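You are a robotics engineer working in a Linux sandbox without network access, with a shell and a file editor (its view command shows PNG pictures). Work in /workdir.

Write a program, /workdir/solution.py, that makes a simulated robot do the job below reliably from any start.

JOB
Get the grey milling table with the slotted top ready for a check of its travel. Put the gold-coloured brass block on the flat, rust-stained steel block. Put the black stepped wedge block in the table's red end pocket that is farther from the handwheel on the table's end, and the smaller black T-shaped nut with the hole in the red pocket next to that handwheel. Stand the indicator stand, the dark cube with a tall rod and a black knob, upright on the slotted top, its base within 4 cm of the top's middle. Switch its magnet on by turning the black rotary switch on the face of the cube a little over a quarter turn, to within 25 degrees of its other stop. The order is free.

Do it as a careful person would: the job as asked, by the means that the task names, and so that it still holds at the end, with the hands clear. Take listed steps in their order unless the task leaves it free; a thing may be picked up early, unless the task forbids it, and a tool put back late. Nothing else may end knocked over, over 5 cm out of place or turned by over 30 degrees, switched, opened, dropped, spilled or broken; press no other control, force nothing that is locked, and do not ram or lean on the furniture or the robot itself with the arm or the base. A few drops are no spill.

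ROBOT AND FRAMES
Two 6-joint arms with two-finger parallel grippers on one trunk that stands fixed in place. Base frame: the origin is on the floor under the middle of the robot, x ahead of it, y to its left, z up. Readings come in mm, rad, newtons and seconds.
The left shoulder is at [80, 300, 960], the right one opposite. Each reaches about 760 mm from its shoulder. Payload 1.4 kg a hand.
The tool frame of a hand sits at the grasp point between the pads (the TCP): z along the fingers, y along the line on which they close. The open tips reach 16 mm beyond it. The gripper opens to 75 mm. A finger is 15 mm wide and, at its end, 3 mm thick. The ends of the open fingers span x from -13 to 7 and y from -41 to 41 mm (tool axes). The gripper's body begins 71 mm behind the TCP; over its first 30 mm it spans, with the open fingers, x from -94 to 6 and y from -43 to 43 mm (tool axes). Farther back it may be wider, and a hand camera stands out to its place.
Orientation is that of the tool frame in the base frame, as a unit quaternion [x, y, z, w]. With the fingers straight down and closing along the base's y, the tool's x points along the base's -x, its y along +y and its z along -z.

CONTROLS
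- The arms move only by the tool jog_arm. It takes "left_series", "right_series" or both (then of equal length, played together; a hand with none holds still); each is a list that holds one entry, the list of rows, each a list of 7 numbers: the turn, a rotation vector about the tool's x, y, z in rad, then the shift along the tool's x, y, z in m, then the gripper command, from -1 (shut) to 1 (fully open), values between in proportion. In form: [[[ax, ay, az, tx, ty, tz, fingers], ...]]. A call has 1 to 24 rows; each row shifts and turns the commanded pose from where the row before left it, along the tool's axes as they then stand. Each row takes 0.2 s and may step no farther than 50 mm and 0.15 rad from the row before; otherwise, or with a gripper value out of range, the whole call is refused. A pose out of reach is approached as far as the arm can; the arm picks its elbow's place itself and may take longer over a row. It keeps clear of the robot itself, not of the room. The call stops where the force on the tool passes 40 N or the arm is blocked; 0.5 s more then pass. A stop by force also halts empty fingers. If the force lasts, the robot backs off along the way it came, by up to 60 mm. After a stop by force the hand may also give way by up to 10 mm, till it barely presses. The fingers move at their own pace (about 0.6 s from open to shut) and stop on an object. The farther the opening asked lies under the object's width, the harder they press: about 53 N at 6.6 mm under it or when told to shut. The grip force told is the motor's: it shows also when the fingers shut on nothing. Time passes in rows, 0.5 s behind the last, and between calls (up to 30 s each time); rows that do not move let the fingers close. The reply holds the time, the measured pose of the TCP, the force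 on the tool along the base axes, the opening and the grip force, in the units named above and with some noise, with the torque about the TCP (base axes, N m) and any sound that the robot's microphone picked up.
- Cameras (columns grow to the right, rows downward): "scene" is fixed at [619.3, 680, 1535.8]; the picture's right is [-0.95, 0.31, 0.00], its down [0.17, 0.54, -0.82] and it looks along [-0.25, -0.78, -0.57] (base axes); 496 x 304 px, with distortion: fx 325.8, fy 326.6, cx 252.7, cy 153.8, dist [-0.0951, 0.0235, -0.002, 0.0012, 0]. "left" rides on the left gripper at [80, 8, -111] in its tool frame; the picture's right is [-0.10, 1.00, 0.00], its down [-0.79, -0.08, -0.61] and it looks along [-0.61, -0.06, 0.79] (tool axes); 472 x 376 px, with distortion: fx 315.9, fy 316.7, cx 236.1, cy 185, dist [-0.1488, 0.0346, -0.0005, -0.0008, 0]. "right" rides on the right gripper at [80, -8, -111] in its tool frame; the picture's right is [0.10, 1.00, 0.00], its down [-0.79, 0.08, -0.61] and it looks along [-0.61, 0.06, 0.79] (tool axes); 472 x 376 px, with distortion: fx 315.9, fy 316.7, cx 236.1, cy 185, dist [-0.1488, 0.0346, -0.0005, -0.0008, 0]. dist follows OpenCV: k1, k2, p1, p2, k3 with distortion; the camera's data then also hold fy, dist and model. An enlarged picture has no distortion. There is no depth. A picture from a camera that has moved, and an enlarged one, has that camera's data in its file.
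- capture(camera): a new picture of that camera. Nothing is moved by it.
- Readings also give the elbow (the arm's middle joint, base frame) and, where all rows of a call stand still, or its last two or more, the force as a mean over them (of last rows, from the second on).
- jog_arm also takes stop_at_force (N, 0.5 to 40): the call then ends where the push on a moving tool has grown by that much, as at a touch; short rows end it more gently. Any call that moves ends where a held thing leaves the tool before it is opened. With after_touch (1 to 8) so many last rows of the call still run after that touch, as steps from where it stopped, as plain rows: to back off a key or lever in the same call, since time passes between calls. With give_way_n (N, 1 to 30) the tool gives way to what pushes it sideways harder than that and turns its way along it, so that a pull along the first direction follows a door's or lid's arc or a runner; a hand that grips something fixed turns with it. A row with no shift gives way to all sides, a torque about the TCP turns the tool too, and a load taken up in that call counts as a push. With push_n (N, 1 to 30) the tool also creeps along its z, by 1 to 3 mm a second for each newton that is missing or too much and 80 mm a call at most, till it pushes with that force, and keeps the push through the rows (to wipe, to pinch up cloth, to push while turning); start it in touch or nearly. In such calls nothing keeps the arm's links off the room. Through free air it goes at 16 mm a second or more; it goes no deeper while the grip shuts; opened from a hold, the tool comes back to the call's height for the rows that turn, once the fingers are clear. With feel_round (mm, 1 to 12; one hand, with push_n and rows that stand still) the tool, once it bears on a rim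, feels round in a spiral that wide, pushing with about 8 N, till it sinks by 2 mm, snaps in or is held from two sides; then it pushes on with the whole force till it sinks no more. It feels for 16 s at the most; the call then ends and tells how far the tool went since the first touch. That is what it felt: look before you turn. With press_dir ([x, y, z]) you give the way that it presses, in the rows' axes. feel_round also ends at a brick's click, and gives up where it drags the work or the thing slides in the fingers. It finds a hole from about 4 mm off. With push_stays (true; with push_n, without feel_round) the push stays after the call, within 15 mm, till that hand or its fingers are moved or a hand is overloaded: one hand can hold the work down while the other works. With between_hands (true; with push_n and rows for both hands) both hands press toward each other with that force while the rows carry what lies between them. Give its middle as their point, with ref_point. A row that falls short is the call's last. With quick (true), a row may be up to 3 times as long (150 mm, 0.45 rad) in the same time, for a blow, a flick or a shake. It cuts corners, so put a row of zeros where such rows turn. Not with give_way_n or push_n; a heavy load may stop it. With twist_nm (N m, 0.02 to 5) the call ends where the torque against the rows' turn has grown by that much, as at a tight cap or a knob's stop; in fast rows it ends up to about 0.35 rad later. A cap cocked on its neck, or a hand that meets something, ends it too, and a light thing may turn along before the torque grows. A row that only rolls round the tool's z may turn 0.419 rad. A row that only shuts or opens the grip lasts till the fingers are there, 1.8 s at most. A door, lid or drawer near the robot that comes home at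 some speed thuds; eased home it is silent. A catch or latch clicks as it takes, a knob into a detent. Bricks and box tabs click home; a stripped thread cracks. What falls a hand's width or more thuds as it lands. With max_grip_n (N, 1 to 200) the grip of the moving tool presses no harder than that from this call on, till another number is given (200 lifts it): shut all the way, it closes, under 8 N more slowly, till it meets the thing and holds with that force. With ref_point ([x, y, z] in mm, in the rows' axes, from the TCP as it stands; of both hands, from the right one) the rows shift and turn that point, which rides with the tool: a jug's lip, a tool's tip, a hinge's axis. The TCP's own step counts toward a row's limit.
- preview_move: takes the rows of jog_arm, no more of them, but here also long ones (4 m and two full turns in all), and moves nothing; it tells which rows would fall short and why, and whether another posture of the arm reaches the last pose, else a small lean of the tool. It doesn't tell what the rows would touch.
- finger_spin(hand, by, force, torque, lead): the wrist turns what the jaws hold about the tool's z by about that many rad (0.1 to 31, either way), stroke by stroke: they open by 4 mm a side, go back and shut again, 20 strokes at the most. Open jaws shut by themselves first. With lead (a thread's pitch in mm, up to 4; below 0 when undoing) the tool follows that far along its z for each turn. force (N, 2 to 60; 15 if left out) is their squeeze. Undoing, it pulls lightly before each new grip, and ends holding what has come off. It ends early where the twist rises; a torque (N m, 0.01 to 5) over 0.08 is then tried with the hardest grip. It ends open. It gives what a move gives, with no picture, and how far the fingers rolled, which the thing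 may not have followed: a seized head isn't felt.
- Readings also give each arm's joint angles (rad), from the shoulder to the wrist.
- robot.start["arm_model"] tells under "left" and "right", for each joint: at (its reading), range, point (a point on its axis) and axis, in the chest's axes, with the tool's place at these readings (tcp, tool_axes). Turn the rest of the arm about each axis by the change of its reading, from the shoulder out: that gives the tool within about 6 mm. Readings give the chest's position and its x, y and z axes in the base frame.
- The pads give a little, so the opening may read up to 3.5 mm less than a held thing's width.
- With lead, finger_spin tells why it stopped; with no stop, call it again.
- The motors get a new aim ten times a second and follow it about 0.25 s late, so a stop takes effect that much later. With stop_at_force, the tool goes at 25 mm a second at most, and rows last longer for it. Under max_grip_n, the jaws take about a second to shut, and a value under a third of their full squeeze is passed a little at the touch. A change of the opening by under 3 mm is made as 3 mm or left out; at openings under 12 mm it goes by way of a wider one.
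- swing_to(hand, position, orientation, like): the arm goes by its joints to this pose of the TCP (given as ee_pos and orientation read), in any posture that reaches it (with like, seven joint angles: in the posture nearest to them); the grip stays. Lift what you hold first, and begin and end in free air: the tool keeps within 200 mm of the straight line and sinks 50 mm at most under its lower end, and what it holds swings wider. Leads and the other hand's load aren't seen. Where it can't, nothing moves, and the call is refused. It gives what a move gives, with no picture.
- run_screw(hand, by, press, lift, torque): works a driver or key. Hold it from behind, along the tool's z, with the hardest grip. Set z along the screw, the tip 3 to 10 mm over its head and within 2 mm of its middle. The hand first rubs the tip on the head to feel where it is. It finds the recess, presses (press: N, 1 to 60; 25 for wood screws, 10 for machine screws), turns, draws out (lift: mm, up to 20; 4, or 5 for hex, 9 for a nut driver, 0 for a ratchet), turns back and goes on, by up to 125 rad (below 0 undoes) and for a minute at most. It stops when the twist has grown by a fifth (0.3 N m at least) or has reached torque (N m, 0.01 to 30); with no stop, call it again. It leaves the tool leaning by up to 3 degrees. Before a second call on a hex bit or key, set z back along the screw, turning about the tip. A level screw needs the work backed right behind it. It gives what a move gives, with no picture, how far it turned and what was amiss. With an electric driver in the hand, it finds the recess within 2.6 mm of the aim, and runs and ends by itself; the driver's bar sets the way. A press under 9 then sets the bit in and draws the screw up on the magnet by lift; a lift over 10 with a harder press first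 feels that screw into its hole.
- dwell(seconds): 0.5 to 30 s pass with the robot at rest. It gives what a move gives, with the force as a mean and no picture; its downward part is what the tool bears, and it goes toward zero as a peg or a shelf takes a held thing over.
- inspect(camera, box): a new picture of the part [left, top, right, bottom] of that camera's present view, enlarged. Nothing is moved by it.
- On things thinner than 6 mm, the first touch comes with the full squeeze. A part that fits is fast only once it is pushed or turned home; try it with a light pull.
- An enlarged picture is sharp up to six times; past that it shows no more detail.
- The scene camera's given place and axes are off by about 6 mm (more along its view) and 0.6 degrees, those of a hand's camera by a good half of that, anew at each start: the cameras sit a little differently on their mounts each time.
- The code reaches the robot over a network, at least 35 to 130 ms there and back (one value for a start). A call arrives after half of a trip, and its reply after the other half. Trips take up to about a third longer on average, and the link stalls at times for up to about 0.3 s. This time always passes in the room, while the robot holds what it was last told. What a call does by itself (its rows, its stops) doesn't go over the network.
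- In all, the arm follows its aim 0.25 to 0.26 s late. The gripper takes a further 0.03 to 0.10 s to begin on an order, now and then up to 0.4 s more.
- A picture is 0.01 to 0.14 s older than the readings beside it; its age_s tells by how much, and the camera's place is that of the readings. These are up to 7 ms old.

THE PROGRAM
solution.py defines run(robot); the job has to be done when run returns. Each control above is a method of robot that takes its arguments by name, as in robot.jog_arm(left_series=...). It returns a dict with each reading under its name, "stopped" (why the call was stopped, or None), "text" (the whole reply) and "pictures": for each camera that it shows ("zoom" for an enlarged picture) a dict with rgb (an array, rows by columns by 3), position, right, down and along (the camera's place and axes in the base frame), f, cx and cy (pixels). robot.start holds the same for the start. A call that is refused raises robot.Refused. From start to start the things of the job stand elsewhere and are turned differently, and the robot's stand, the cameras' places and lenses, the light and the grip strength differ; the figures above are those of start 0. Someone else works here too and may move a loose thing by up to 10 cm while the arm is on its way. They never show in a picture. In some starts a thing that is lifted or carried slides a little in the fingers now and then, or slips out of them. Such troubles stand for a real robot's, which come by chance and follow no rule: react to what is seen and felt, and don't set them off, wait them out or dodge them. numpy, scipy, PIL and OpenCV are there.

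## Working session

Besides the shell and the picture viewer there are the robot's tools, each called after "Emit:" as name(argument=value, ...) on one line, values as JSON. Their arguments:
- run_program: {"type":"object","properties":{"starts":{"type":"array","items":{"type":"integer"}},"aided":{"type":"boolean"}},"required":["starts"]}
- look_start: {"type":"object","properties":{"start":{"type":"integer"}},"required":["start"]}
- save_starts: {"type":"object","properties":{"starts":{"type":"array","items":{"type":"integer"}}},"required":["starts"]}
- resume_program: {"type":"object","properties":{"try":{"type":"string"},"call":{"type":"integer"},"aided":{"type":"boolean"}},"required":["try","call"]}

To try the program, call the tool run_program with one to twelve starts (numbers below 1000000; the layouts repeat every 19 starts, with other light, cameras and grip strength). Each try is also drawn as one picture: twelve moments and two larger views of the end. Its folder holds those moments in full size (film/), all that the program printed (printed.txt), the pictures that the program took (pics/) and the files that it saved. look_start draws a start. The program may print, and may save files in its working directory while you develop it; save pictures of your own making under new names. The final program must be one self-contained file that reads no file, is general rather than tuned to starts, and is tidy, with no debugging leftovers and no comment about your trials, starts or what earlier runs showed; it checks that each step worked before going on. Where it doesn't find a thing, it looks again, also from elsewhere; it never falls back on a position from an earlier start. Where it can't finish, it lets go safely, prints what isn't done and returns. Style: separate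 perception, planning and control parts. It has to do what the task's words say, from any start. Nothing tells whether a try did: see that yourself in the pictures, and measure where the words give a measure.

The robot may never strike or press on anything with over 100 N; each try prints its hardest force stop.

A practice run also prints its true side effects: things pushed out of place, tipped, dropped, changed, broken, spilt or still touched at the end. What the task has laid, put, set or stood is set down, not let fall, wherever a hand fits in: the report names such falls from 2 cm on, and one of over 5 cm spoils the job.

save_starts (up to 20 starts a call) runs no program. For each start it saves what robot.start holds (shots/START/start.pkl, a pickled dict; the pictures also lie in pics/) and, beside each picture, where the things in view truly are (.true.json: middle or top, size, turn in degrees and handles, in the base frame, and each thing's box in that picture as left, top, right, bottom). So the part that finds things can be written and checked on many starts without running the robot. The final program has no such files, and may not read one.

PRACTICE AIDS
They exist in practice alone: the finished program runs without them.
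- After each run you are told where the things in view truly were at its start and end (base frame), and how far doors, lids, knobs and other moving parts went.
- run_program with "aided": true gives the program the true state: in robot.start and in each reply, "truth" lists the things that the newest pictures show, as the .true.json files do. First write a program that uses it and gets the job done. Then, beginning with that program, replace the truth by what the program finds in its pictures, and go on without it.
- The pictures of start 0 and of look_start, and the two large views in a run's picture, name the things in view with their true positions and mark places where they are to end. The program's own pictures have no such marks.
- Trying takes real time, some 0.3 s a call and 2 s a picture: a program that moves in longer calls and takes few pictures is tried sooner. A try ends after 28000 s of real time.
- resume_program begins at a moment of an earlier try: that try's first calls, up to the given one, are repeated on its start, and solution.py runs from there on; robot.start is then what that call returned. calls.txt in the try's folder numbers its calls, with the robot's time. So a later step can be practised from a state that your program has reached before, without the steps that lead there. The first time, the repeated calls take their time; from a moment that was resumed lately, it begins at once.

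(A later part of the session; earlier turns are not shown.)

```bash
            hand.jaws = FULL_OPENING
            hand.travel(np.array([start, raised, [start[0], *parked[1:]], parked]), 30)
            self.parked.add(hand)

    def calibrate(self, hand):
        """Looks at the table from two poses before the hand comes near anything."""
        ends, seen = place(self.scene.table, [(0, 150, 0), (0, -150, 0)]), 0
        for tool in viewpoints(self.scene, hand, ends[np.linalg.norm(ends - hand.arm.base, axis=1).argmin()], 6):
            self.go(hand, tool, FULL_OPENING)
            seen += hand.look(self.scene)[1]
            if seen == 2:
                return self.calibrated.add(hand)
        raise Failure(f"the {hand.side} camera does not make out the table")

    def watch(self, hand, thing, tolerance):
        """Looks at the thing again; it has to be about where it was."""
        before = thing.frame
        view = hand.look_at(self.scene, thing)
        change = difference(thing.frame, before)
        if np.linalg.norm(change[:3]) > tolerance or abs(change[5]) > 15 * DEG:
            raise Moved(f"the {thing.name} has moved")
        return view

    def look_over(self, thing, areas):
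        """Searches the areas with the hands' cameras."""
        best = NOTHING
        for area in areas:
            middle = area.frame[:3, 3]
            hand = min(self.hands, key=lambda hand: np.linalg.norm(hand.arm.base - middle))
            if hand not in self.calibrated:
                self.calibrate(hand)
            for tool in viewpoints(self.scene, hand, middle, 1):
                self.go(hand, tool, FULL_OPENING)
                best = better(best, best_sighting(self.scene, hand.look(self.scene)[0], thing, thing.rests, area))
            if best.quality > SURE:
                break
        return best

    def scan(self, thing, areas):
        """Searches the areas with the fixed camera."""
        for hand in self.hands:
            self.park(hand)
        return self.scene.search(thing, areas)

    def survey(self):
        """Checks that the things are where they were last seen, and searches for those that are not."""
        scene = self.scene
        for hand in self.hands:
            self.park(hand)
        scene.pictures = {}
        if scene.table is None:
            scene.table = scene.camera.find_table()
        lost, last = {}, {thing: thing.foot for thing in scene.others(None)}
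        for thing in scene.things:
            sighting = scene.examine(thing, thing.frame, thing.rest) if thing in last else NOTHING
            thing.frame = sighting.frame if sighting.quality > LIKELY else None
            if thing.frame is None:
                lost[thing] = NOTHING
        for search, kind in ((self.scan, 0), (self.look_over, 0), (self.scan, 1), (self.look_over, 1)):
            for thing in [thing for thing in lost if lost[thing].quality < SURE]:
                areas = scene.areas(thing)[kind]
                if thing in last:
                    areas.sort(key=lambda area: np.linalg.norm(area.frame[:3, 3] - last[thing][:3, 3]))
                lost[thing] = better(lost[thing], search(thing, areas))
                if lost[thing].quality > (SURE if kind else LIKELY):
                    thing.frame, thing.rest = lost[thing].frame, lost[thing].rest

    # Taking and setting down

    def take(self, hand, thing, grasp):
        lift = site_of(self.scene, thing).lift
        self.go(hand, approach(thing.foot @ grasp.taking, lift)[0], grasp.opening)
        self.watch(hand, thing, 12)
        off, above = approach(thing.foot @ grasp.taking, lift)
        hand.settle(off, 4)
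        hand.way_back = [above, off]
        hand.line(above)
        self.watch(hand, thing, 6)
        hand.line(thing.foot @ grasp.taking)
        hand.settle(thing.foot @ grasp.taking)
        thing.frame = thing.foot @ level_pose(0, 0, 0, grasp.skew) @ thing.rest
        hand.set_jaws(0)
        if abs(hand.opening - grasp.width) > 8:
            hand.set_jaws(grasp.opening)
            grasp.grip.cost += 1
            raise Failure(f"the grip on the {thing.name} missed")
        offset = place(inverse(thing.foot @ grasp.tool), hand.tool[:3, 3]) * [1, 0, 1]
        hand.load, hand.grasp = thing, Grasp(grasp.tool @ pose(offset), grasp.grip, hand.opening + 0.7, grasp.opening)

    def check_load(self, hand):
        if hand.load and hand.opening < 5:
            thing, hand.load, hand.borne = hand.load, None, 0.0
            raise Failure(f"the {thing.name} slipped out")

    def lift(self, hand):
        thing = hand.load
        tools = [foot @ hand.grasp.tool for foot in lifting_way(self.scene, thing, site_of(self.scene, thing))]
        thing.frame, hand.way_back = None, tools[-1:]
        hand.follow([hand.aim] * int(1 + thing.weight), borne=1.0)
        for tool in tools:
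            hand.line(tool, 10 if tool is tools[-1] else 4)
            self.check_load(hand)
            hand.settle(tool, 4)
        hand.way_back = []

    def lower(self, hand, site):
        """Lowers the load on to the site; tells whether it got all the way down."""
        tool = site.foot @ hand.grasp.tool
        hand.way_back = [shifted(tool, Z * site.lift)]
        hand.settle(hand.way_back[0], 2)
        hand.line(shifted(tool, Z * 4), 6)
        if hand.tool[2, 3] > tool[2, 3] + 12:
            return False
        hand.settle(shifted(tool, Z * 4), 2.5)
        hand.follow([shifted(tool, Z * z) for z in np.linspace(2, -4, 3 + int(hand.load.weight))], borne=0.0)
        self.check_load(hand)
        return hand.tool[2, 3] < tool[2, 3] + 8

    def release(self, hand, site):
        """Opens the jaws as far as there is room, and backs away."""
        thing, tool = hand.load, site.foot @ hand.grasp.tool
        roomy = [opening for opening in (hand.grasp.opening, hand.grasp.width + 10)
                 if gaps(tool[None], hand_balls(opening), obstacles(self.scene, thing))[0] > 0]
        thing.frame, hand.load = site.foot @ thing.rest, None
        hand.trim, hand.way_back = np.zeros(6), list(approach(tool, site.lift)[::-1])
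        hand.set_jaws(max([*roomy, hand.grasp.release]))
        if hand.opening < hand.jaws - 2:
            hand.set_jaws(hand.opening)
        hand.withdraw()

    def set_down(self, hand, site):
        scene, thing = self.scene, hand.load
        self.go(hand, shifted(site.foot, Z * site.lift) @ hand.grasp.tool)
        for _ in range(3):
            self.check_load(hand)
            if scene.steel.frame is not None and on_steel(scene, site.foot):
                on_top = inverse(scene.steel.frame) @ site.foot
                hand.look_at(scene, scene.steel)
                site = Site(scene.steel.frame @ on_top)
            else:
                hand.look(scene)
            if self.lower(hand, site):
                self.release(hand, site)
                return hand.look_at(scene, thing)
            hand.withdraw()
        raise Failure(f"the {thing.name} does not go all the way down")

    def put_aside(self, hand):
        """Sets the load down at the nearest free place on the top."""
        scene = self.scene
        sites = stopovers(scene, hand.load)
        costs = site_costs(hand.arm, [hand.grasp], sites, obstacles(scene, hand.load), False)[0]
        costs += [np.linalg.norm(difference(site.foot @ hand.grasp.tool, hand.aim) / np.repeat([100, 1], 3)) for site in sites]
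        if not np.isfinite(costs.min()):
            raise Failure(f"there is no room for the {hand.load.name}")
        self.set_down(hand, sites[costs.argmin()])

    # The switch

    def look_at_switch(self, hand):
        scene, stand = self.scene, self.scene.stand
        turned, frame, support = fit_switch(hand.look_at(scene, stand), stand.frame)
        if support < LIKELY:
            raise Failure("the switch cannot be made out")
        scene.switch_turned, stand.frame, stand.shape = turned, frame, stand_shape(turned)

    def turn_switch(self, hand, grasp):
        scene = self.scene

        def tool(turned, back=0.0):
            return blade_pose(scene.stand.frame, turned) @ grasp @ pose(-Z * back)

        self.go(hand, tool(scene.switch_turned, 35), 50)
        self.look_at_switch(hand)
        hand.way_back = [tool(scene.switch_turned, 35)]
        hand.line(tool(scene.switch_turned, 18))
        self.look_at_switch(hand)
        turned, hand.jaws = scene.switch_turned, SWITCH_OPENING
        hand.settle(tool(turned, 18), 2.5)
        hand.line(tool(turned), 4)
        hand.settle(tool(turned))
        hand.set_jaws(0)
        for angle in np.linspace(turned, SWITCH_TRAVEL, 5)[1:]:
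            hand.way_back = [tool(angle, 30)]
            hand.follow([tool(part) for part in np.linspace(turned, angle, 7)[1:]])
            hand.settle(tool(angle), 3)
            turned = angle
        scene.switch_turned, scene.stand.shape = turned, stand_shape(turned)
        hand.set_jaws(SWITCH_OPENING)
        hand.withdraw()
        hand.set_jaws(50)
        self.look_at_switch(hand)


# ---------------------------------------------------------------- control: the job

@dataclass
class Step:
    words: str
    needs: list        # the things that have to be found for it; the first is the one to be worked on
    done: object
    goals: object = None


class Job:
    MOST_FAILURES, MOST_ROUNDS = 2, 40

    def __init__(self, robot):
        self.worker = Worker(robot)
        self.scene = scene = self.worker.scene
        nut, wedge, brass, stand = scene.nut, scene.wedge, scene.brass, scene.stand
        self.steps = [
            Step("the nut in the pocket next to the handwheel", [nut],
                 lambda: in_pocket(scene, nut, NEAR_POCKET), lambda: pocket_sites(scene, nut, NEAR_POCKET)),
            Step("the wedge in the pocket farther from the handwheel", [wedge],
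                 lambda: in_pocket(scene, wedge, FAR_POCKET), lambda: pocket_sites(scene, wedge, FAR_POCKET)),
            Step("the brass block on the steel block", [brass, scene.steel],
                 lambda: on_steel(scene, brass.foot), lambda: steel_sites(scene)),
            Step("the stand in the middle of the top", [stand],
                 lambda: stand_in_place(scene), lambda: stand_sites(scene, self.worker.hands)),
            Step("the magnet switched on", [stand], lambda: scene.switch_turned > SWITCH_TRAVEL - 15 * DEG)]

    def open_steps(self):
        return [step for step in self.steps if any(thing.frame is None for thing in step.needs) or not step.done()]

    def bring(self, thing, goals, spare):
        """Does one leg of the thing's way, if there is one."""
        worker = self.worker
        leg = next_leg(self.scene, worker.hands, thing, goals, spare)
        if leg and leg.hand not in worker.calibrated:
            worker.calibrate(leg.hand)
        elif leg:
            worker.take(leg.hand, thing, leg.grasp)
            worker.lift(leg.hand)
            worker.set_down(leg.hand, leg.site)
        return leg is not None

    def switch_on(self, spare):
        """Turns the switch; where no hand reaches it, the stand is set anew."""
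        worker, scene = self.worker, self.scene
        costs = np.array([switch_costs(hand.arm, scene.stand.frame[None], obstacles(scene, scene.stand))[0]
                          for hand in worker.hands])
        if not np.isfinite(costs.min()):
            return self.bring(scene.stand, stand_sites(scene, worker.hands), spare)
        which, tilt = np.unravel_index(costs.argmin(), costs.shape)
        if worker.hands[which] in worker.calibrated:
            worker.turn_switch(worker.hands[which], switch_grasp(SWITCH_TILTS[tilt]))
        else:
            worker.calibrate(worker.hands[which])
        return True

    def advance(self):
        """Does one part of the first open step that can be worked on."""
        scene = self.scene
        for step in self.open_steps():
            if all(thing.frame is not None for thing in step.needs):
                for spare in (28, 10):
                    if step.goals is None:
                        if stand_in_place(scene) and self.switch_on(spare):
                            return
                    elif self.bring(step.needs[0], step.goals(), spare):
                        return
        raise Failure("no open step can be worked on")

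    def recover(self):
        """Frees the hands and takes them clear of their work."""
        for hand in self.worker.hands:
            if hand.load:
                hand.set_jaws(0)
                if hand.opening < 5:
                    hand.load, hand.borne = None, 0.0
            elif hand.jaws < hand.opening:
                hand.set_jaws(hand.opening + 10)
            hand.withdraw()
            if hand.load:
                self.worker.put_aside(hand)

    def work(self):
        self.worker.leave_start()
        failures, surveyed = 0, False
        for _ in range(self.MOST_ROUNDS):
            try:
                if not surveyed or not self.open_steps():
                    self.recover()
                    self.worker.survey()
                    surveyed = True
                    if not self.open_steps():
                        return
                self.advance()
            except Moved as failure:
                print(f"Planning anew: {failure}.")
            except Failure as failure:
                print(f"Looking anew: {failure}.")
                failures, surveyed = failures + 1, False
                if failures == self.MOST_FAILURES:
                    return


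def run(robot):
    job = Job(robot)
    job.work()
    for step in job.open_steps():
        print(f"Not done: {step.words}.")
E
python3 - <<'E'
s=open('x_debug.py').read()
s=s.replace("spy(Scene,'survey',lambda r,s:log('survey',[(t.name[:5],None if t.frame is None else (*place(inverse(s.table),t.frame[:3,3]).round().tolist(),round(yaw_of(t.frame)/DEG))) for t in s.things]))",
"spy(Worker,'survey',lambda r,w:log('survey',[(t.name[:5],None if t.frame is None else (*place(inverse(w.scene.table),t.frame[:3,3]).round().astype(int).tolist(),round(yaw_of(t.frame)/DEG))) for t in w.scene.things]))")
a=s.index("def _thing("); b=s.index("def _sw(")
s=s[:a]+'''def _thing(r,scene,view,doubt,thing):
    f,s=r; log('  thing',thing.name,'%.2f (%.2f)'%(s.quality,f.support[0]),f.counts[0],'cam',v6(f.parameters[:6]),'moved','' if s.frame is None else v6(difference(s.frame,thing.frame)),err(thing,s.frame))
    e=view.pose; view.pose=nudged(e,f.parameters[:6]); keep('thing',view,[(thing.shape,thing.frame if s.frame is None else s.frame)],expected=e,doubt=doubt,name_=thing.name,frame=thing.frame,found=s.frame); view.pose=e
spy(None,'find_again',_thing)
def _load(r,view,thing,held,mount):
    f=DBG['fit']; e=view.pose; tool=e@inverse(mount); log('  load','%.2f'%f.support[0],f.counts[0],f.parameters*[1,1,1/DEG],'SLID' if r is not None else '',err(thing,tool@(held if r is None else r)))
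    keep('load',view,[(thing.shape,tool@held)]+([] if r is None else [(thing.shape,tool@r)]),held=held,mount=mount,name_=thing.name)
spy(None,'fit_load',_load)
'''+s[b:]
a=s.index("def _send("); b=s.index("DATA=[]")
s=s[:a]+'''def _send(r,s,commands,**k): log('    %s %d'%(s.side[0],len(commands)),'at',s.tool[:3,3],'miss',v6(difference(s.tool,s.aim)),'trim',s.trim/DEG,'open %.1f'%s.opening)
'''+s[b:]
s=s.replace("F=s.force,","F=R[s.side+'_contact_force'],posture=s.posture,sense=s.sense,trim=s.trim,sag=s.sag(),borne=s.borne,")
a=s.index("def _legs("); b=s.index("spy(Job,'__init__'")
s=s[:a]+'''def _legs(l,scene,hands,thing,goals,spare):
    if not l: return log('plan',thing.name,'none',len(goals))
    T=scene.table; p=to_polar(l.hand.arm,thing.foot@l.grasp.tool)
    log('plan',thing.name,l.hand.side,'cost %.1f'%l.cost,'width',l.grasp.grip.width,'low',l.grasp.grip.lowest,'skew %.0f tilt %.0f head %.0f'%(l.grasp.skew/DEG,p[4]/DEG,p[3]/DEG),'to',place(inverse(T),l.site.foot[:3,3]),'%.0f'%(yaw_of(l.site.foot)/DEG),'goal' if any(l.site is g for g in goals) else 'stop')
spy(None,'next_leg',_legs)
for _n in ('take','lift','set_down','lower','release','turn_switch','calibrate','put_aside','look_over'):
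    spy(Worker,_n,before=lambda *a,_n=_n,**k:log('==',_n))
'''+s[b:]
s=s.replace("spy(Failure,'__init__',lambda r,s,*a:log('FAILURE',type(s).__name__,*a))","spy(Failure,'__init__',lambda r,s,*a:log('FAILURE',type(s).__name__,*a))")
s=s.replace("log('STOPPED',r['text'][:400])","log('STOPPED',r['stopped'])")
open('x_debug.py','w').write(s)
E
cat > u6.py <<'E'
from lib import *
import time
NM={'brass block':'brass block','steel block':'steel block','wedge block':'step block','T-nut':'T-slot nut','indicator stand':'magnetic indicator stand'}
def setup(n):
    class R: start=pickle.load(open(f'../shots/{n}/start.pkl','rb'))
    th=truth(json.load(open(f'../shots/{n}/pics/000_scene.true.json'))['things'])
    for k in ('left','right'):
        for a,b in truth(json.load(open(f'../shots/{n}/pics/000_{k}.true.json'))['things']).items(): th.setdefault(a,b)
    job=Job(R); sc=job.scene; sc.table=pose(np.array(th['slotted table top']['top'])+[0,4,0])
    for t in sc.things:
        tr=th.get(NM[t.name])
        if tr: t.frame=level_pose(*tr['centre'][:2],tr['foot_top_z'][0],tr['yaw']*DEG); t.rest=np.eye(4)
    for h in job.worker.hands: h.posture=h.arm.solve(park_pose(h))[0]; job.worker.calibrated.add(h)
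    return job
def dry(job):
    sc=job.scene; out=[]; w=job.worker; st={}
    def take(hand,thing,g): st.update(thing=thing,g=g)
    def set_down(hand,site):
        thing,g=st['thing'],st['g']; p=to_polar(hand.arm,thing.foot@g.tool); loc=place(inverse(sc.table),site.foot[:3,3])
        out.append('%s:%s%.0f/t%.0f%s%s>(%d,%d,%d)'%(thing.name[:3],hand.side[0],g.width,p[4]/DEG,'/s%.0f'%(g.skew/DEG) if g.skew else '','/narrow' if g.opening-g.width<20 else '',*loc[:2].round(),round(yaw_of(site.foot)/DEG)))
        thing.frame=site.foot@thing.rest
    def sw(hand,g): sc.switch_turned=2; out.append('sw:'+hand.side[0])
    w.take,w.set_down,w.lift,w.turn_switch=take,set_down,lambda h:0,sw
    try:
        while job.open_steps() and len(out)<12: job.advance()
    except Failure as f: out.append('FAIL %s %s'%(f,[s.needs[0].name for s in job.open_steps()]))
    return out
if __name__=='__main__':
  for n in map(int,sys.argv[1:]):
    t=time.time(); print(n,*dry(setup(n)),round(time.time()-t),flush=True)
E
(python3 u6.py 0 1 2 3 4 5 6 8 > /tmp/a.txt 2>&1 &  python3 u6.py 9 10 11 12 13 14 15 16 > /tmp/b.txt 2>&1; wait); cat /tmp/a.txt /tmp/b.txt
```

```text
0 T-n:r22/t27>(-26,-130,-120) T-n:r12/t35>(0,-196,180) wed:r17/t48>(-48,192,-10) bra:l25/t45>(-99,294,180) ind:l12/t85>(0,-4,-80) sw:r 13
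1 T-n:r22/t39>(-26,-130,-120) T-n:r12/t42>(0,-196,180) wed:l17/t60>(0,192,-160) bra:l25/t48>(-99,294,-165) ind:l12/t85>(0,-4,-80) sw:r 14
2 T-n:r12/t42>(0,-196,0) wed:r25/t45>(0,192,180) bra:r50/t48/s12>(-125,357,57) ind:r12/t75>(0,-4,-110) sw:r 12
3 T-n:r12/t28>(0,-196,0) wed:r17/t57>(0,192,-90) bra:l25/t45>(-99,400,161) ind:r12/t75>(0,-4,-130) sw:l 7
4 T-n:r12/t35>(0,-196,180) wed:r17/t42>(0,192,170) bra:r25/t28>(-127,277,84) ind:r12/t75>(0,-4,-100) sw:r 7
5 T-n:r22/t39>(-26,-130,60) T-n:r12/t42>(0,-196,0) wed:r25/t60>(-48,192,10) bra:l50/t51>(-111,276,175) ind:l12/t85>(0,-4,-80) sw:r 10
6 T-n:r22/t35>(-26,-130,-120) T-n:r12/t35>(0,-196,180) wed:l25/t42>(0,192,0) bra:l25/t42>(-77,382,-137) ind:l12/t75>(0,-4,-130) sw:l 12
8 T-n:r12/t42>(0,-196,0) wed:r25/t51>(-25,192,0) bra:r25/t51>(-89,376,146) ind:l12/t95>(-13,9,-130) sw:l 5
9 T-n:r12/t39>(0,-196,0) wed:r17/t48>(-48,192,-20) bra:l25/t57>(-124,282,7) ind:l12/t95>(-13,9,-50) sw:r 7
10 T-n:r22/t42>(-26,-130,-120) T-n:r12/t42>(0,-196,180) wed:r17/t60>(-48,192,-80) bra:l25/t48>(-118,279,-110) ind:l12/t85>(0,-4,-120) sw:l 12
11 T-n:r22/t35>(-48,-196,10) bra:r50/t28>(-99,356,40) FAIL no open step can be worked on ['wedge block', 'indicator stand', 'indicator stand'] 28
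12 T-n:r22/t39>(-26,-65,-40) T-n:r12/t39>(0,-196,0) wed:r17/t45>(-48,192,-20) bra:r25/t35>(-99,294,-15) ind:r12/t85>(0,-4,-100) sw:r 9
13 T-n:r12/t28>(0,-196,0) wed:r17/t48>(-48,192,170) bra:l50/t35>(-115,325,-56) ind:l12/t75>(0,-4,-130) sw:l 7
14 T-n:r12/t35>(0,-196,0) wed:r25/t42>(-48,192,180) bra:r25/t45>(-120,331,-12) ind:l12/t85>(0,130,40) ind:r12/t75>(0,-4,-60) sw:r 8
15 T-n:r12/t35>(0,-196,180) wed:l17/t54>(0,192,10) bra:l25/t39>(-44,346,61) ind:l12/t75>(0,-4,-130) sw:l 7
16 T-n:r22/t39>(-26,-130,60) T-n:r12/t42>(0,-196,0) wed:l17/t60>(0,192,-160) bra:l25/t57>(-88,408,29) ind:l12/t85>(0,-4,-70) sw:r 13
```

```bash
cd /workdir/dev; ls -la; wc -l p[0-9]_*.py; cat mk.sh
```

```text
total 3704
drwxr-xr-x 3 agent agent    4096 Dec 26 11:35 .
drwxr-xr-x 8 agent agent    4096 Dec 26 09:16 ..
-rw-r--r-- 1 agent agent     389 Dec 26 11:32 P.pkl
-rw-r--r-- 1 agent agent 1770986 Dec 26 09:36 cal15.pkl
-rw-r--r-- 1 agent agent 1769916 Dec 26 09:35 cal19.pkl
-rw-r--r-- 1 agent agent     853 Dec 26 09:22 lib.py
-rwxr-xr-x 1 agent agent      67 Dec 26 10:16 mk.sh
drwxr-xr-x 2 agent agent    4096 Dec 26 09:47 old
-rw-r--r-- 1 agent agent    2256 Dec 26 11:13 p0_geom.py
-rw-r--r-- 1 agent agent    4800 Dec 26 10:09 p1_shape.py
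-rw-r--r-- 1 agent agent    9501 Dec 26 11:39 p2_models.py
-rw-r--r-- 1 agent agent    5226 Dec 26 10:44 p3_view.py
-rw-r--r-- 1 agent agent    8659 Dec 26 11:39 p4_fit.py
-rw-r--r-- 1 agent agent   16328 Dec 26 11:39 p5_find.py
-rw-r--r-- 1 agent agent   10342 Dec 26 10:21 p6_arm.py
-rw-r--r-- 1 agent agent   11746 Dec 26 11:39 p7_plan.py
-rw-r--r-- 1 agent agent    9502 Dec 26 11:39 p8_hand.py
-rw-r--r-- 1 agent agent   22156 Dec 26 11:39 p9_job.py
-rw-r--r-- 1 agent agent    1441 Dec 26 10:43 t2.py
-rw-r--r-- 1 agent agent    2037 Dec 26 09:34 t6.py
-rw-r--r-- 1 agent agent    3670 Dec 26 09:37 t8.py
-rw-r--r-- 1 agent agent    1293 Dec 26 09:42 t9.py
-rw-r--r-- 1 agent agent     594 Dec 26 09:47 u1.py
-rw-r--r-- 1 agent agent    1197 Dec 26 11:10 u10.py
-rw-r--r-- 1 agent agent     749 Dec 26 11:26 u11.py
-rw-r--r-- 1 agent agent     555 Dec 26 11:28 u12.py
-rw-r--r-- 1 agent agent     727 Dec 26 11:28 u13.py
-rw-r--r-- 1 agent agent    2831 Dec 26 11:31 u14.py
-rw-r--r-- 1 agent agent    1182 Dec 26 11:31 u15.py
-rw-r--r-- 1 agent agent     892 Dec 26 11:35 u16.py
-rw-r--r-- 1 agent agent    1315 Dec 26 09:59 u2.py
-rw-r--r-- 1 agent agent    1870 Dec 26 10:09 u3.py
-rw-r--r-- 1 agent agent     247 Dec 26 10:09 u4.py
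-rw-r--r-- 1 agent agent     818 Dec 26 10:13 u5.py
-rw-r--r-- 1 agent agent    1863 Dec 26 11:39 u6.py
-rw-r--r-- 1 agent agent     687 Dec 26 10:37 u7.py
-rw-r--r-- 1 agent agent    2010 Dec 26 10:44 u8.py
-rw-r--r-- 1 agent agent    1544 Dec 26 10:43 u9.py
-rw-r--r-- 1 agent agent    1594 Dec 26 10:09 x_base.py
-rw-r--r-- 1 agent agent    6704 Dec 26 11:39 x_debug.py
-rw-r--r-- 1 agent agent     264 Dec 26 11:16 x_unflip.py
    88 p0_geom.py
    98 p1_shape.py
   200 p2_models.py
    98 p3_view.py
   160 p4_fit.py
   326 p5_find.py
   212 p6_arm.py
   243 p7_plan.py
   214 p8_hand.py
   484 p9_job.py
  2123 total
#!/bin/bash
cd /workdir/dev; cat p[0-9]_*.py "$@" > ../solution.py
```

```bash
cd /workdir/dev; cat p9_job.py
```

```text
# ---------------------------------------------------------------- planning: where things go

POCKET_LIFT = POCKET_DEPTH + 20


def site_of(scene, thing):
    return Site(thing.foot, lift=POCKET_LIFT if scene.sunken(thing.foot) else Site.lift)


def in_pocket(scene, thing, pocket):
    x, y, _ = place(inverse(scene.table), thing.foot[:3, 3])
    return abs(x) < POCKET_HALF - 5 and pocket[0] + 6 < y < pocket[1] - 6 and scene.sunken(thing.foot)


def pocket_sites(scene, thing, pocket):
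    sites = []
    for x, yaw, aslant in grid((0, -25, 25, -48, 48), (0, 90, 180, 270), (0, -10, 10, -20, 20)):
        foot = level_pose(x, np.mean(pocket), -POCKET_DEPTH, (yaw + aslant) * DEG)
        slack = np.ptp(pocket) - np.ptp(thing.corners(foot @ thing.rest)[:, 1])
        if slack > 4:
            sites.append(Site(scene.table @ foot, abs(x) / 80 + 12 / slack, POCKET_LIFT))
    return sites


def on_steel(scene, foot):
    x, y, z = place(inverse(scene.steel.frame), foot[:3, 3])
    return abs(x) < 20 and abs(y) < 13 and abs(z - STEEL_HEIGHT) < 5


def steel_sites(scene):
    sites = []
    for yaw in np.arange(0, 360, 15) * DEG:
        foot = level_pose(0, 0, STEEL_HEIGHT, yaw)
        overhang = (np.abs(scene.brass.corners(foot @ scene.brass.rest)[:, :2]) - (35, 25)).max()
        sites.append(Site(scene.steel.frame @ foot, max(overhang + 6, 0) / 6))
    return sites


def stand_in_place(scene):
    offset = place(inverse(scene.table), scene.stand.foot[:3, 3]) - SLOTTED_MIDDLE
    return np.hypot(*offset[:2]) < (38 if scene.switch_turned > 30 * DEG else 30) and abs(offset[2]) < 5


def stand_sites(scene, hands):
    """Places near the top's middle, turned so that a hand can work the switch."""
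    offsets = [0 * X, *[18 * turn(Z * angle)[0] for angle in np.arange(0, 360, 45) * DEG]]
    feet = np.array([scene.table @ level_pose(*SLOTTED_MIDDLE + offset, yaw)
                     for offset in offsets for yaw in np.arange(0, 360, 10) * DEG])
    blocks = obstacles(scene, scene.stand)
    costs = np.min([switch_costs(hand.arm, feet, blocks).min(1) for hand in hands], 0).reshape(len(offsets), -1)
    costs = np.max([np.roll(costs, step, 1) for step in (-1, 0, 1)], 0).ravel()
    costs += np.linalg.norm(place(inverse(scene.table), feet[:, :3, 3]) - SLOTTED_MIDDLE, axis=1) / 25
    return [Site(foot, cost) for foot, cost in zip(feet, costs) if np.isfinite(cost)]


def stopovers(scene, thing):
    """Free places on the top where a thing can be set down to be taken anew."""
    across = (0,) if thing is scene.stand else (-25.5, 25.5)
    sites = [Site(scene.table @ level_pose(x, y, 0, yaw), 1.0)
             for x, y, yaw in grid(across, np.arange(-130, 131, 65), np.arange(0, 360, 20) * DEG)]
    return vacant(thing, sites, loose_blocks(scene, thing))


def loose_blocks(scene, *spared):
    return [block for other in scene.others(None) if other not in spared
            for block in blocks_of(other, other.frame, 6.0 if other is scene.stand else 2.0)]


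def obstacles(scene, thing):
    """All that is in the way but the thing."""
    return furniture(scene.table) + loose_blocks(scene, thing)


def travel_obstacles(scene, load):
    """The obstacles, the cluttered parts of the bench, and the places where things not yet found may be."""
    boxes = [((-150, 600, -100), (900, 1200, -20)), ((190, -300, -100), (900, 1200, 60))]
    for thing in scene.things:
        if thing.frame is None and thing is not load:
            boxes.append(((-150, 215, -100), (190, 600, 130)) if thing is scene.stand else
                         ((-150, 225, -100), (190, 600, -75)) if thing is scene.steel else
                         ((-85, -225, 0), (85, 225, 30)))
    return obstacles(scene, load) + [Block(scene.table, *box) for box in boxes]


def park_pose(hand):
    """Swung outward, clear of the bench and of the fixed camera's view."""
    outward = 1 if hand.side == "left" else -1
    return from_polar(hand.arm, (outward * 55 * DEG, 225, hand.nominal.base[2] + 130, 0, 25 * DEG, 0))


def viewpoints(scene, hand, target, count):
    """Free, unlike poses from which the hand's camera looks at the target from well above."""
    random = np.random.default_rng(0)
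    polar = to_polar(hand.arm, pose(target, FINGERS_DOWN)) * [1, 1, 1, 0, 0, 0]
    polar = polar + random.uniform((-0.6, -260, 0, -0.7, 0, 0), (0.6, -20, 0, 0.7, 0.9, 0), (3000, 6))
    polar[:, 2] = max(scene.table[2, 3], target[2]) + random.uniform(60, 150, len(polar))
    tools = from_polar(hand.arm, polar)
    cameras = tools @ hand.mount
    sight = np.einsum("nij,ni->nj", cameras[:, :3, :3], target - cameras[:, :3, 3])
    aside = np.linalg.norm(unit(sight) - unit(np.array([0, -0.25, 1])), axis=1)
    costs = 8 * aside + np.linalg.norm(sight, axis=1) / 150 + 2 * polar[:, 4]
    joints, room = hand.arm.solve(tools)
    usable = np.flatnonzero((room > 0.2) & (aside < 0.4))
    usable = usable[clearance(hand.arm, joints[usable], hand_balls(FULL_OPENING), travel_obstacles(scene, None)) > 30]
    chosen = []
    for index in usable[np.argsort(costs[usable])]:
        if len(chosen) < count and all(np.linalg.norm(joints[index] - joints[other]) > 0.5 for other in chosen):
            chosen.append(index)
    return tools[chosen]


def lifting_way(scene, thing, origin):
    """The poses of the thing's foot by which it is lifted, first out from under what overhangs it."""
    rise = origin.lift + TABLE_HEIGHT * (thing is scene.stand and scene.level(origin.foot) < -50)
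    shift = way_out(thing, origin.foot, rise, obstacles(scene, thing))
    sliding = [shifted(origin.foot, Z * 2), shifted(origin.foot, Z * 2 + shift)] if shift.any() else []
    return [*sliding, shifted(origin.foot, shift + Z * origin.lift)]


def has_paths(scene, thing, origin, leg):
    """Whether there are free paths to the grasp and on to the site."""
    hand, grasp = leg.hand, leg.grasp
    loaded = np.vstack([hand_balls(grasp.width), load_balls(thing, inverse(grasp.tool) @ thing.rest)])
    try:
        plan_path(hand.arm, hand.aim, approach(origin.foot @ grasp.taking, origin.lift)[0], hand_balls(grasp.opening),
                  travel_obstacles(scene, None), False)
        plan_path(hand.arm, lifting_way(scene, thing, origin)[-1] @ grasp.tool,
                  shifted(leg.site.foot, Z * leg.site.lift) @ grasp.tool, loaded, travel_obstacles(scene, thing), True)
    except Failure:
        return False
    return True


def next_leg(scene, hands, thing, goals, spare):
    origin = site_of(scene, thing)
    goals = vacant(thing, goals, loose_blocks(scene, thing, scene.steel))
    legs = plan_legs(thing, hands, origin, goals, stopovers(scene, thing), obstacles(scene, thing), spare)
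    return next((leg for leg in legs[:3] + legs[3:30:3] if has_paths(scene, thing, origin, leg)), None)


# ---------------------------------------------------------------- control: moving, looking and searching

class Moved(Failure):
    """A thing is not where the plan took it to be; its new place is known."""


class Worker:
    """The robot's skills: free moves, looks, taking, setting down and turning the switch."""

    def __init__(self, robot):
        self.scene = Scene(robot)
        self.hands = [Hand(robot, side) for side in ("left", "right")]
        self.parked, self.calibrated = set(), set()

    def route(self, hand, tool, jaws):
        hand.withdraw()
        balls = hand.balls() if jaws is None else np.vstack([hand.balls(), hand_balls(jaws)])
        waypoints = plan_path(hand.arm, hand.aim, tool, balls, travel_obstacles(self.scene, hand.load), bool(hand.load))
        hand.jaws = hand.jaws if jaws is None else jaws
        hand.travel(waypoints, 16 if hand.load is self.scene.stand else 22 if hand.load else 30)

    def park(self, hand):
        if hand not in self.parked:
            self.route(hand, park_pose(hand), FULL_OPENING)
            self.parked.add(hand)

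    def go(self, hand, tool, jaws=None):
        """Takes the hand there by a free path, with the other hand out of the way."""
        for other in self.hands:
            if other is not hand:
                self.park(other)
        self.parked.discard(hand)
        self.route(hand, tool, jaws)

    def leave_start(self):
        """Both hands go up and back, and then aside; nothing is known of the bench yet."""
        for hand in self.hands:
            start, parked = to_polar(hand.arm, hand.aim), to_polar(hand.arm, park_pose(hand))
            raised = np.array([start[0], start[1] - 25, max(start[2], parked[2] - 60), 0, 15 * DEG, 0])
            hand.jaws = FULL_OPENING
            hand.travel(np.array([start, raised, [start[0], *parked[1:]], parked]), 30)
            self.parked.add(hand)

    def calibrate(self, hand):
        """Looks at the table from two poses before the hand comes near anything."""
        ends, seen = place(self.scene.table, [(0, 150, 0), (0, -150, 0)]), 0
        for tool in viewpoints(self.scene, hand, ends[np.linalg.norm(ends - hand.arm.base, axis=1).argmin()], 6):
            self.go(hand, tool, FULL_OPENING)
            seen += hand.look(self.scene)[1]
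            if seen == 2:
                return self.calibrated.add(hand)
        raise Failure(f"the {hand.side} camera does not make out the table")

    def watch(self, hand, thing, tolerance):
        """Looks at the thing again; it has to be about where it was."""
        before = thing.frame
        view = hand.look_at(self.scene, thing)
        change = difference(thing.frame, before)
        if np.linalg.norm(change[:3]) > tolerance or abs(change[5]) > 15 * DEG:
            raise Moved(f"the {thing.name} has moved")
        return view

    def look_over(self, thing, areas):
        """Searches the areas with the hands' cameras."""
        best = NOTHING
        for area in areas:
            middle = area.frame[:3, 3]
            hand = min(self.hands, key=lambda hand: np.linalg.norm(hand.arm.base - middle))
            if hand not in self.calibrated:
                self.calibrate(hand)
            for tool in viewpoints(self.scene, hand, middle, 1):
                self.go(hand, tool, FULL_OPENING)
                best = better(best, best_sighting(self.scene, hand.look(self.scene)[0], thing, thing.rests, area))
            if best.quality > SURE:
                break
        return best

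    def scan(self, thing, areas):
        """Searches the areas with the fixed camera."""
        for hand in self.hands:
            self.park(hand)
        return self.scene.search(thing, areas)

    def survey(self):
        """Checks that the things are where they were last seen, and searches for those that are not."""
        scene = self.scene
        for hand in self.hands:
            self.park(hand)
        scene.pictures = {}
        if scene.table is None:
            scene.table = scene.camera.find_table()
        lost, last = {}, {thing: thing.foot for thing in scene.others(None)}
        for thing in scene.things:
            sighting = scene.examine(thing, thing.frame, thing.rest) if thing in last else NOTHING
            thing.frame = sighting.frame if sighting.quality > LIKELY else None
            if thing.frame is None:
                lost[thing] = NOTHING
        for search, kind in ((self.scan, 0), (self.look_over, 0), (self.scan, 1), (self.look_over, 1)):
            for thing in [thing for thing in lost if lost[thing].quality < SURE]:
                areas = scene.areas(thing)[kind]
                if thing in last:
                    areas.sort(key=lambda area: np.linalg.norm(area.frame[:3, 3] - last[thing][:3, 3]))
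                lost[thing] = better(lost[thing], search(thing, areas))
                if lost[thing].quality > (SURE if kind else LIKELY):
                    thing.frame, thing.rest = lost[thing].frame, lost[thing].rest

    # Taking and setting down

    def take(self, hand, thing, grasp):
        lift = site_of(self.scene, thing).lift
        self.go(hand, approach(thing.foot @ grasp.taking, lift)[0], grasp.opening)
        self.watch(hand, thing, 12)
        off, above = approach(thing.foot @ grasp.taking, lift)
        hand.settle(off, 4)
        hand.way_back = [above, off]
        hand.line(above)
        self.watch(hand, thing, 6)
        hand.line(thing.foot @ grasp.taking)
        hand.settle(thing.foot @ grasp.taking)
        thing.frame = thing.foot @ level_pose(0, 0, 0, grasp.skew) @ thing.rest
        hand.set_jaws(0)
        if abs(hand.opening - grasp.width) > 8:
            hand.set_jaws(grasp.opening)
            grasp.grip.cost += 1
            raise Failure(f"the grip on the {thing.name} missed")
        offset = place(inverse(thing.foot @ grasp.tool), hand.tool[:3, 3]) * [1, 0, 1]
        hand.load, hand.grasp = thing, Grasp(grasp.tool @ pose(offset), grasp.grip, hand.opening + 0.7, grasp.opening)

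    def check_load(self, hand):
        if hand.load and hand.opening < 5:
            thing, hand.load, hand.borne = hand.load, None, 0.0
            raise Failure(f"the {thing.name} slipped out")

    def lift(self, hand):
        thing = hand.load
        tools = [foot @ hand.grasp.tool for foot in lifting_way(self.scene, thing, site_of(self.scene, thing))]
        thing.frame, hand.way_back = None, tools[-1:]
        hand.follow([hand.aim] * int(1 + thing.weight), borne=1.0)
        for tool in tools:
            hand.line(tool, 10 if tool is tools[-1] else 4)
            self.check_load(hand)
            hand.settle(tool, 4)
        hand.way_back = []

    def lower(self, hand, site):
        """Lowers the load on to the site; tells whether it got all the way down."""
        tool = site.foot @ hand.grasp.tool
        hand.way_back = [shifted(tool, Z * site.lift)]
        hand.settle(hand.way_back[0], 2)
        hand.line(shifted(tool, Z * 4), 6)
        if hand.tool[2, 3] > tool[2, 3] + 12:
            return False
        hand.settle(shifted(tool, Z * 4), 2.5)
        hand.follow([shifted(tool, Z * z) for z in np.linspace(2, -4, 3 + int(hand.load.weight))], borne=0.0)
        self.check_load(hand)
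        return hand.tool[2, 3] < tool[2, 3] + 8

    def release(self, hand, site):
        """Opens the jaws as far as there is room, and backs away."""
        thing, tool = hand.load, site.foot @ hand.grasp.tool
        roomy = [opening for opening in (hand.grasp.opening, hand.grasp.width + 10)
                 if gaps(tool[None], hand_balls(opening), obstacles(self.scene, thing))[0] > 0]
        thing.frame, hand.load = site.foot @ thing.rest, None
        hand.trim, hand.way_back = np.zeros(6), list(approach(tool, site.lift)[::-1])
        hand.set_jaws(max([*roomy, hand.grasp.release]))
        if hand.opening < hand.jaws - 2:
            hand.set_jaws(hand.opening)
        hand.withdraw()

    def set_down(self, hand, site):
        scene, thing = self.scene, hand.load
        self.go(hand, shifted(site.foot, Z * site.lift) @ hand.grasp.tool)
        for _ in range(3):
            self.check_load(hand)
            if scene.steel.frame is not None and on_steel(scene, site.foot):
                on_top = inverse(scene.steel.frame) @ site.foot
                hand.look_at(scene, scene.steel)
                site = Site(scene.steel.frame @ on_top)
            else:
                hand.look(scene)
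            if self.lower(hand, site):
                self.release(hand, site)
                return hand.look_at(scene, thing)
            hand.withdraw()
        raise Failure(f"the {thing.name} does not go all the way down")

    def put_aside(self, hand):
        """Sets the load down at the nearest free place on the top."""
        scene = self.scene
        sites = stopovers(scene, hand.load)
        costs = site_costs(hand.arm, [hand.grasp], sites, obstacles(scene, hand.load), False)[0]
        costs += [np.linalg.norm(difference(site.foot @ hand.grasp.tool, hand.aim) / np.repeat([100, 1], 3)) for site in sites]
        if not np.isfinite(costs.min()):
            raise Failure(f"there is no room for the {hand.load.name}")
        self.set_down(hand, sites[costs.argmin()])

    # The switch

    def look_at_switch(self, hand):
        scene, stand = self.scene, self.scene.stand
        turned, frame, support = fit_switch(hand.look_at(scene, stand), stand.frame)
        if support < LIKELY:
            raise Failure("the switch cannot be made out")
        scene.switch_turned, stand.frame, stand.shape = turned, frame, stand_shape(turned)

    def turn_switch(self, hand, grasp):
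        scene = self.scene

        def tool(turned, back=0.0):
            return blade_pose(scene.stand.frame, turned) @ grasp @ pose(-Z * back)

        self.go(hand, tool(scene.switch_turned, 35), 50)
        self.look_at_switch(hand)
        hand.way_back = [tool(scene.switch_turned, 35)]
        hand.line(tool(scene.switch_turned, 18))
        self.look_at_switch(hand)
        turned, hand.jaws = scene.switch_turned, SWITCH_OPENING
        hand.settle(tool(turned, 18), 2.5)
        hand.line(tool(turned), 4)
        hand.settle(tool(turned))
        hand.set_jaws(0)
        for angle in np.linspace(turned, SWITCH_TRAVEL, 5)[1:]:
            hand.way_back = [tool(angle, 30)]
            hand.follow([tool(part) for part in np.linspace(turned, angle, 7)[1:]])
            hand.settle(tool(angle), 3)
            turned = angle
        scene.switch_turned, scene.stand.shape = turned, stand_shape(turned)
        hand.set_jaws(SWITCH_OPENING)
        hand.withdraw()
        hand.set_jaws(50)
        self.look_at_switch(hand)


# ---------------------------------------------------------------- control: the job

@dataclass
class Step:
    words: str
    needs: list        # the things that have to be found for it; the first is the one to be worked on
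    done: object
    goals: object = None


class Job:
    MOST_FAILURES, MOST_ROUNDS = 2, 40

    def __init__(self, robot):
        self.worker = Worker(robot)
        self.scene = scene = self.worker.scene
        nut, wedge, brass, stand = scene.nut, scene.wedge, scene.brass, scene.stand
        self.steps = [
            Step("the nut in the pocket next to the handwheel", [nut],
                 lambda: in_pocket(scene, nut, NEAR_POCKET), lambda: pocket_sites(scene, nut, NEAR_POCKET)),
            Step("the wedge in the pocket farther from the handwheel", [wedge],
                 lambda: in_pocket(scene, wedge, FAR_POCKET), lambda: pocket_sites(scene, wedge, FAR_POCKET)),
            Step("the brass block on the steel block", [brass, scene.steel],
                 lambda: on_steel(scene, brass.foot), lambda: steel_sites(scene)),
            Step("the stand in the middle of the top", [stand],
                 lambda: stand_in_place(scene), lambda: stand_sites(scene, self.worker.hands)),
            Step("the magnet switched on", [stand], lambda: scene.switch_turned > SWITCH_TRAVEL - 15 * DEG)]

    def open_steps(self):
        return [step for step in self.steps if any(thing.frame is None for thing in step.needs) or not step.done()]

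    def bring(self, thing, goals, spare):
        """Does one leg of the thing's way, if there is one."""
        worker = self.worker
        leg = next_leg(self.scene, worker.hands, thing, goals, spare)
        if leg and leg.hand not in worker.calibrated:
            worker.calibrate(leg.hand)
        elif leg:
            worker.take(leg.hand, thing, leg.grasp)
            worker.lift(leg.hand)
            worker.set_down(leg.hand, leg.site)
        return leg is not None

    def switch_on(self, spare):
        """Turns the switch; where no hand reaches it, the stand is set anew."""
        worker, scene = self.worker, self.scene
        costs = np.array([switch_costs(hand.arm, scene.stand.frame[None], obstacles(scene, scene.stand))[0]
                          for hand in worker.hands])
        if not np.isfinite(costs.min()):
            return self.bring(scene.stand, stand_sites(scene, worker.hands), spare)
        which, tilt = np.unravel_index(costs.argmin(), costs.shape)
        if worker.hands[which] in worker.calibrated:
            worker.turn_switch(worker.hands[which], switch_grasp(SWITCH_TILTS[tilt]))
        else:
            worker.calibrate(worker.hands[which])
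        return True

    def advance(self):
        """Does one part of the first open step that can be worked on."""
        scene = self.scene
        for step in self.open_steps():
            if all(thing.frame is not None for thing in step.needs):
                for spare in (28, 10):
                    if step.goals is None:
                        if stand_in_place(scene) and self.switch_on(spare):
                            return
                    elif self.bring(step.needs[0], step.goals(), spare):
                        return
        raise Failure("no open step can be worked on")

    def recover(self):
        """Frees the hands and takes them clear of their work."""
        for hand in self.worker.hands:
            if hand.load:
                hand.set_jaws(0)
                if hand.opening < 5:
                    hand.load, hand.borne = None, 0.0
            elif hand.jaws < hand.opening:
                hand.set_jaws(hand.opening + 10)
            hand.withdraw()
            if hand.load:
                self.worker.put_aside(hand)

    def work(self):
        self.worker.leave_start()
        failures, surveyed = 0, False
        for _ in range(self.MOST_ROUNDS):
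            try:
                if not surveyed or not self.open_steps():
                    self.recover()
                    self.worker.survey()
                    surveyed = True
                    if not self.open_steps():
                        return
                self.advance()
            except Moved as failure:
                print(f"Planning anew: {failure}.")
            except Failure as failure:
                print(f"Looking anew: {failure}.")
                failures, surveyed = failures + 1, False
                if failures == self.MOST_FAILURES:
                    return


def run(robot):
    job = Job(robot)
    job.work()
    for step in job.open_steps():
        print(f"Not done: {step.words}.")
```

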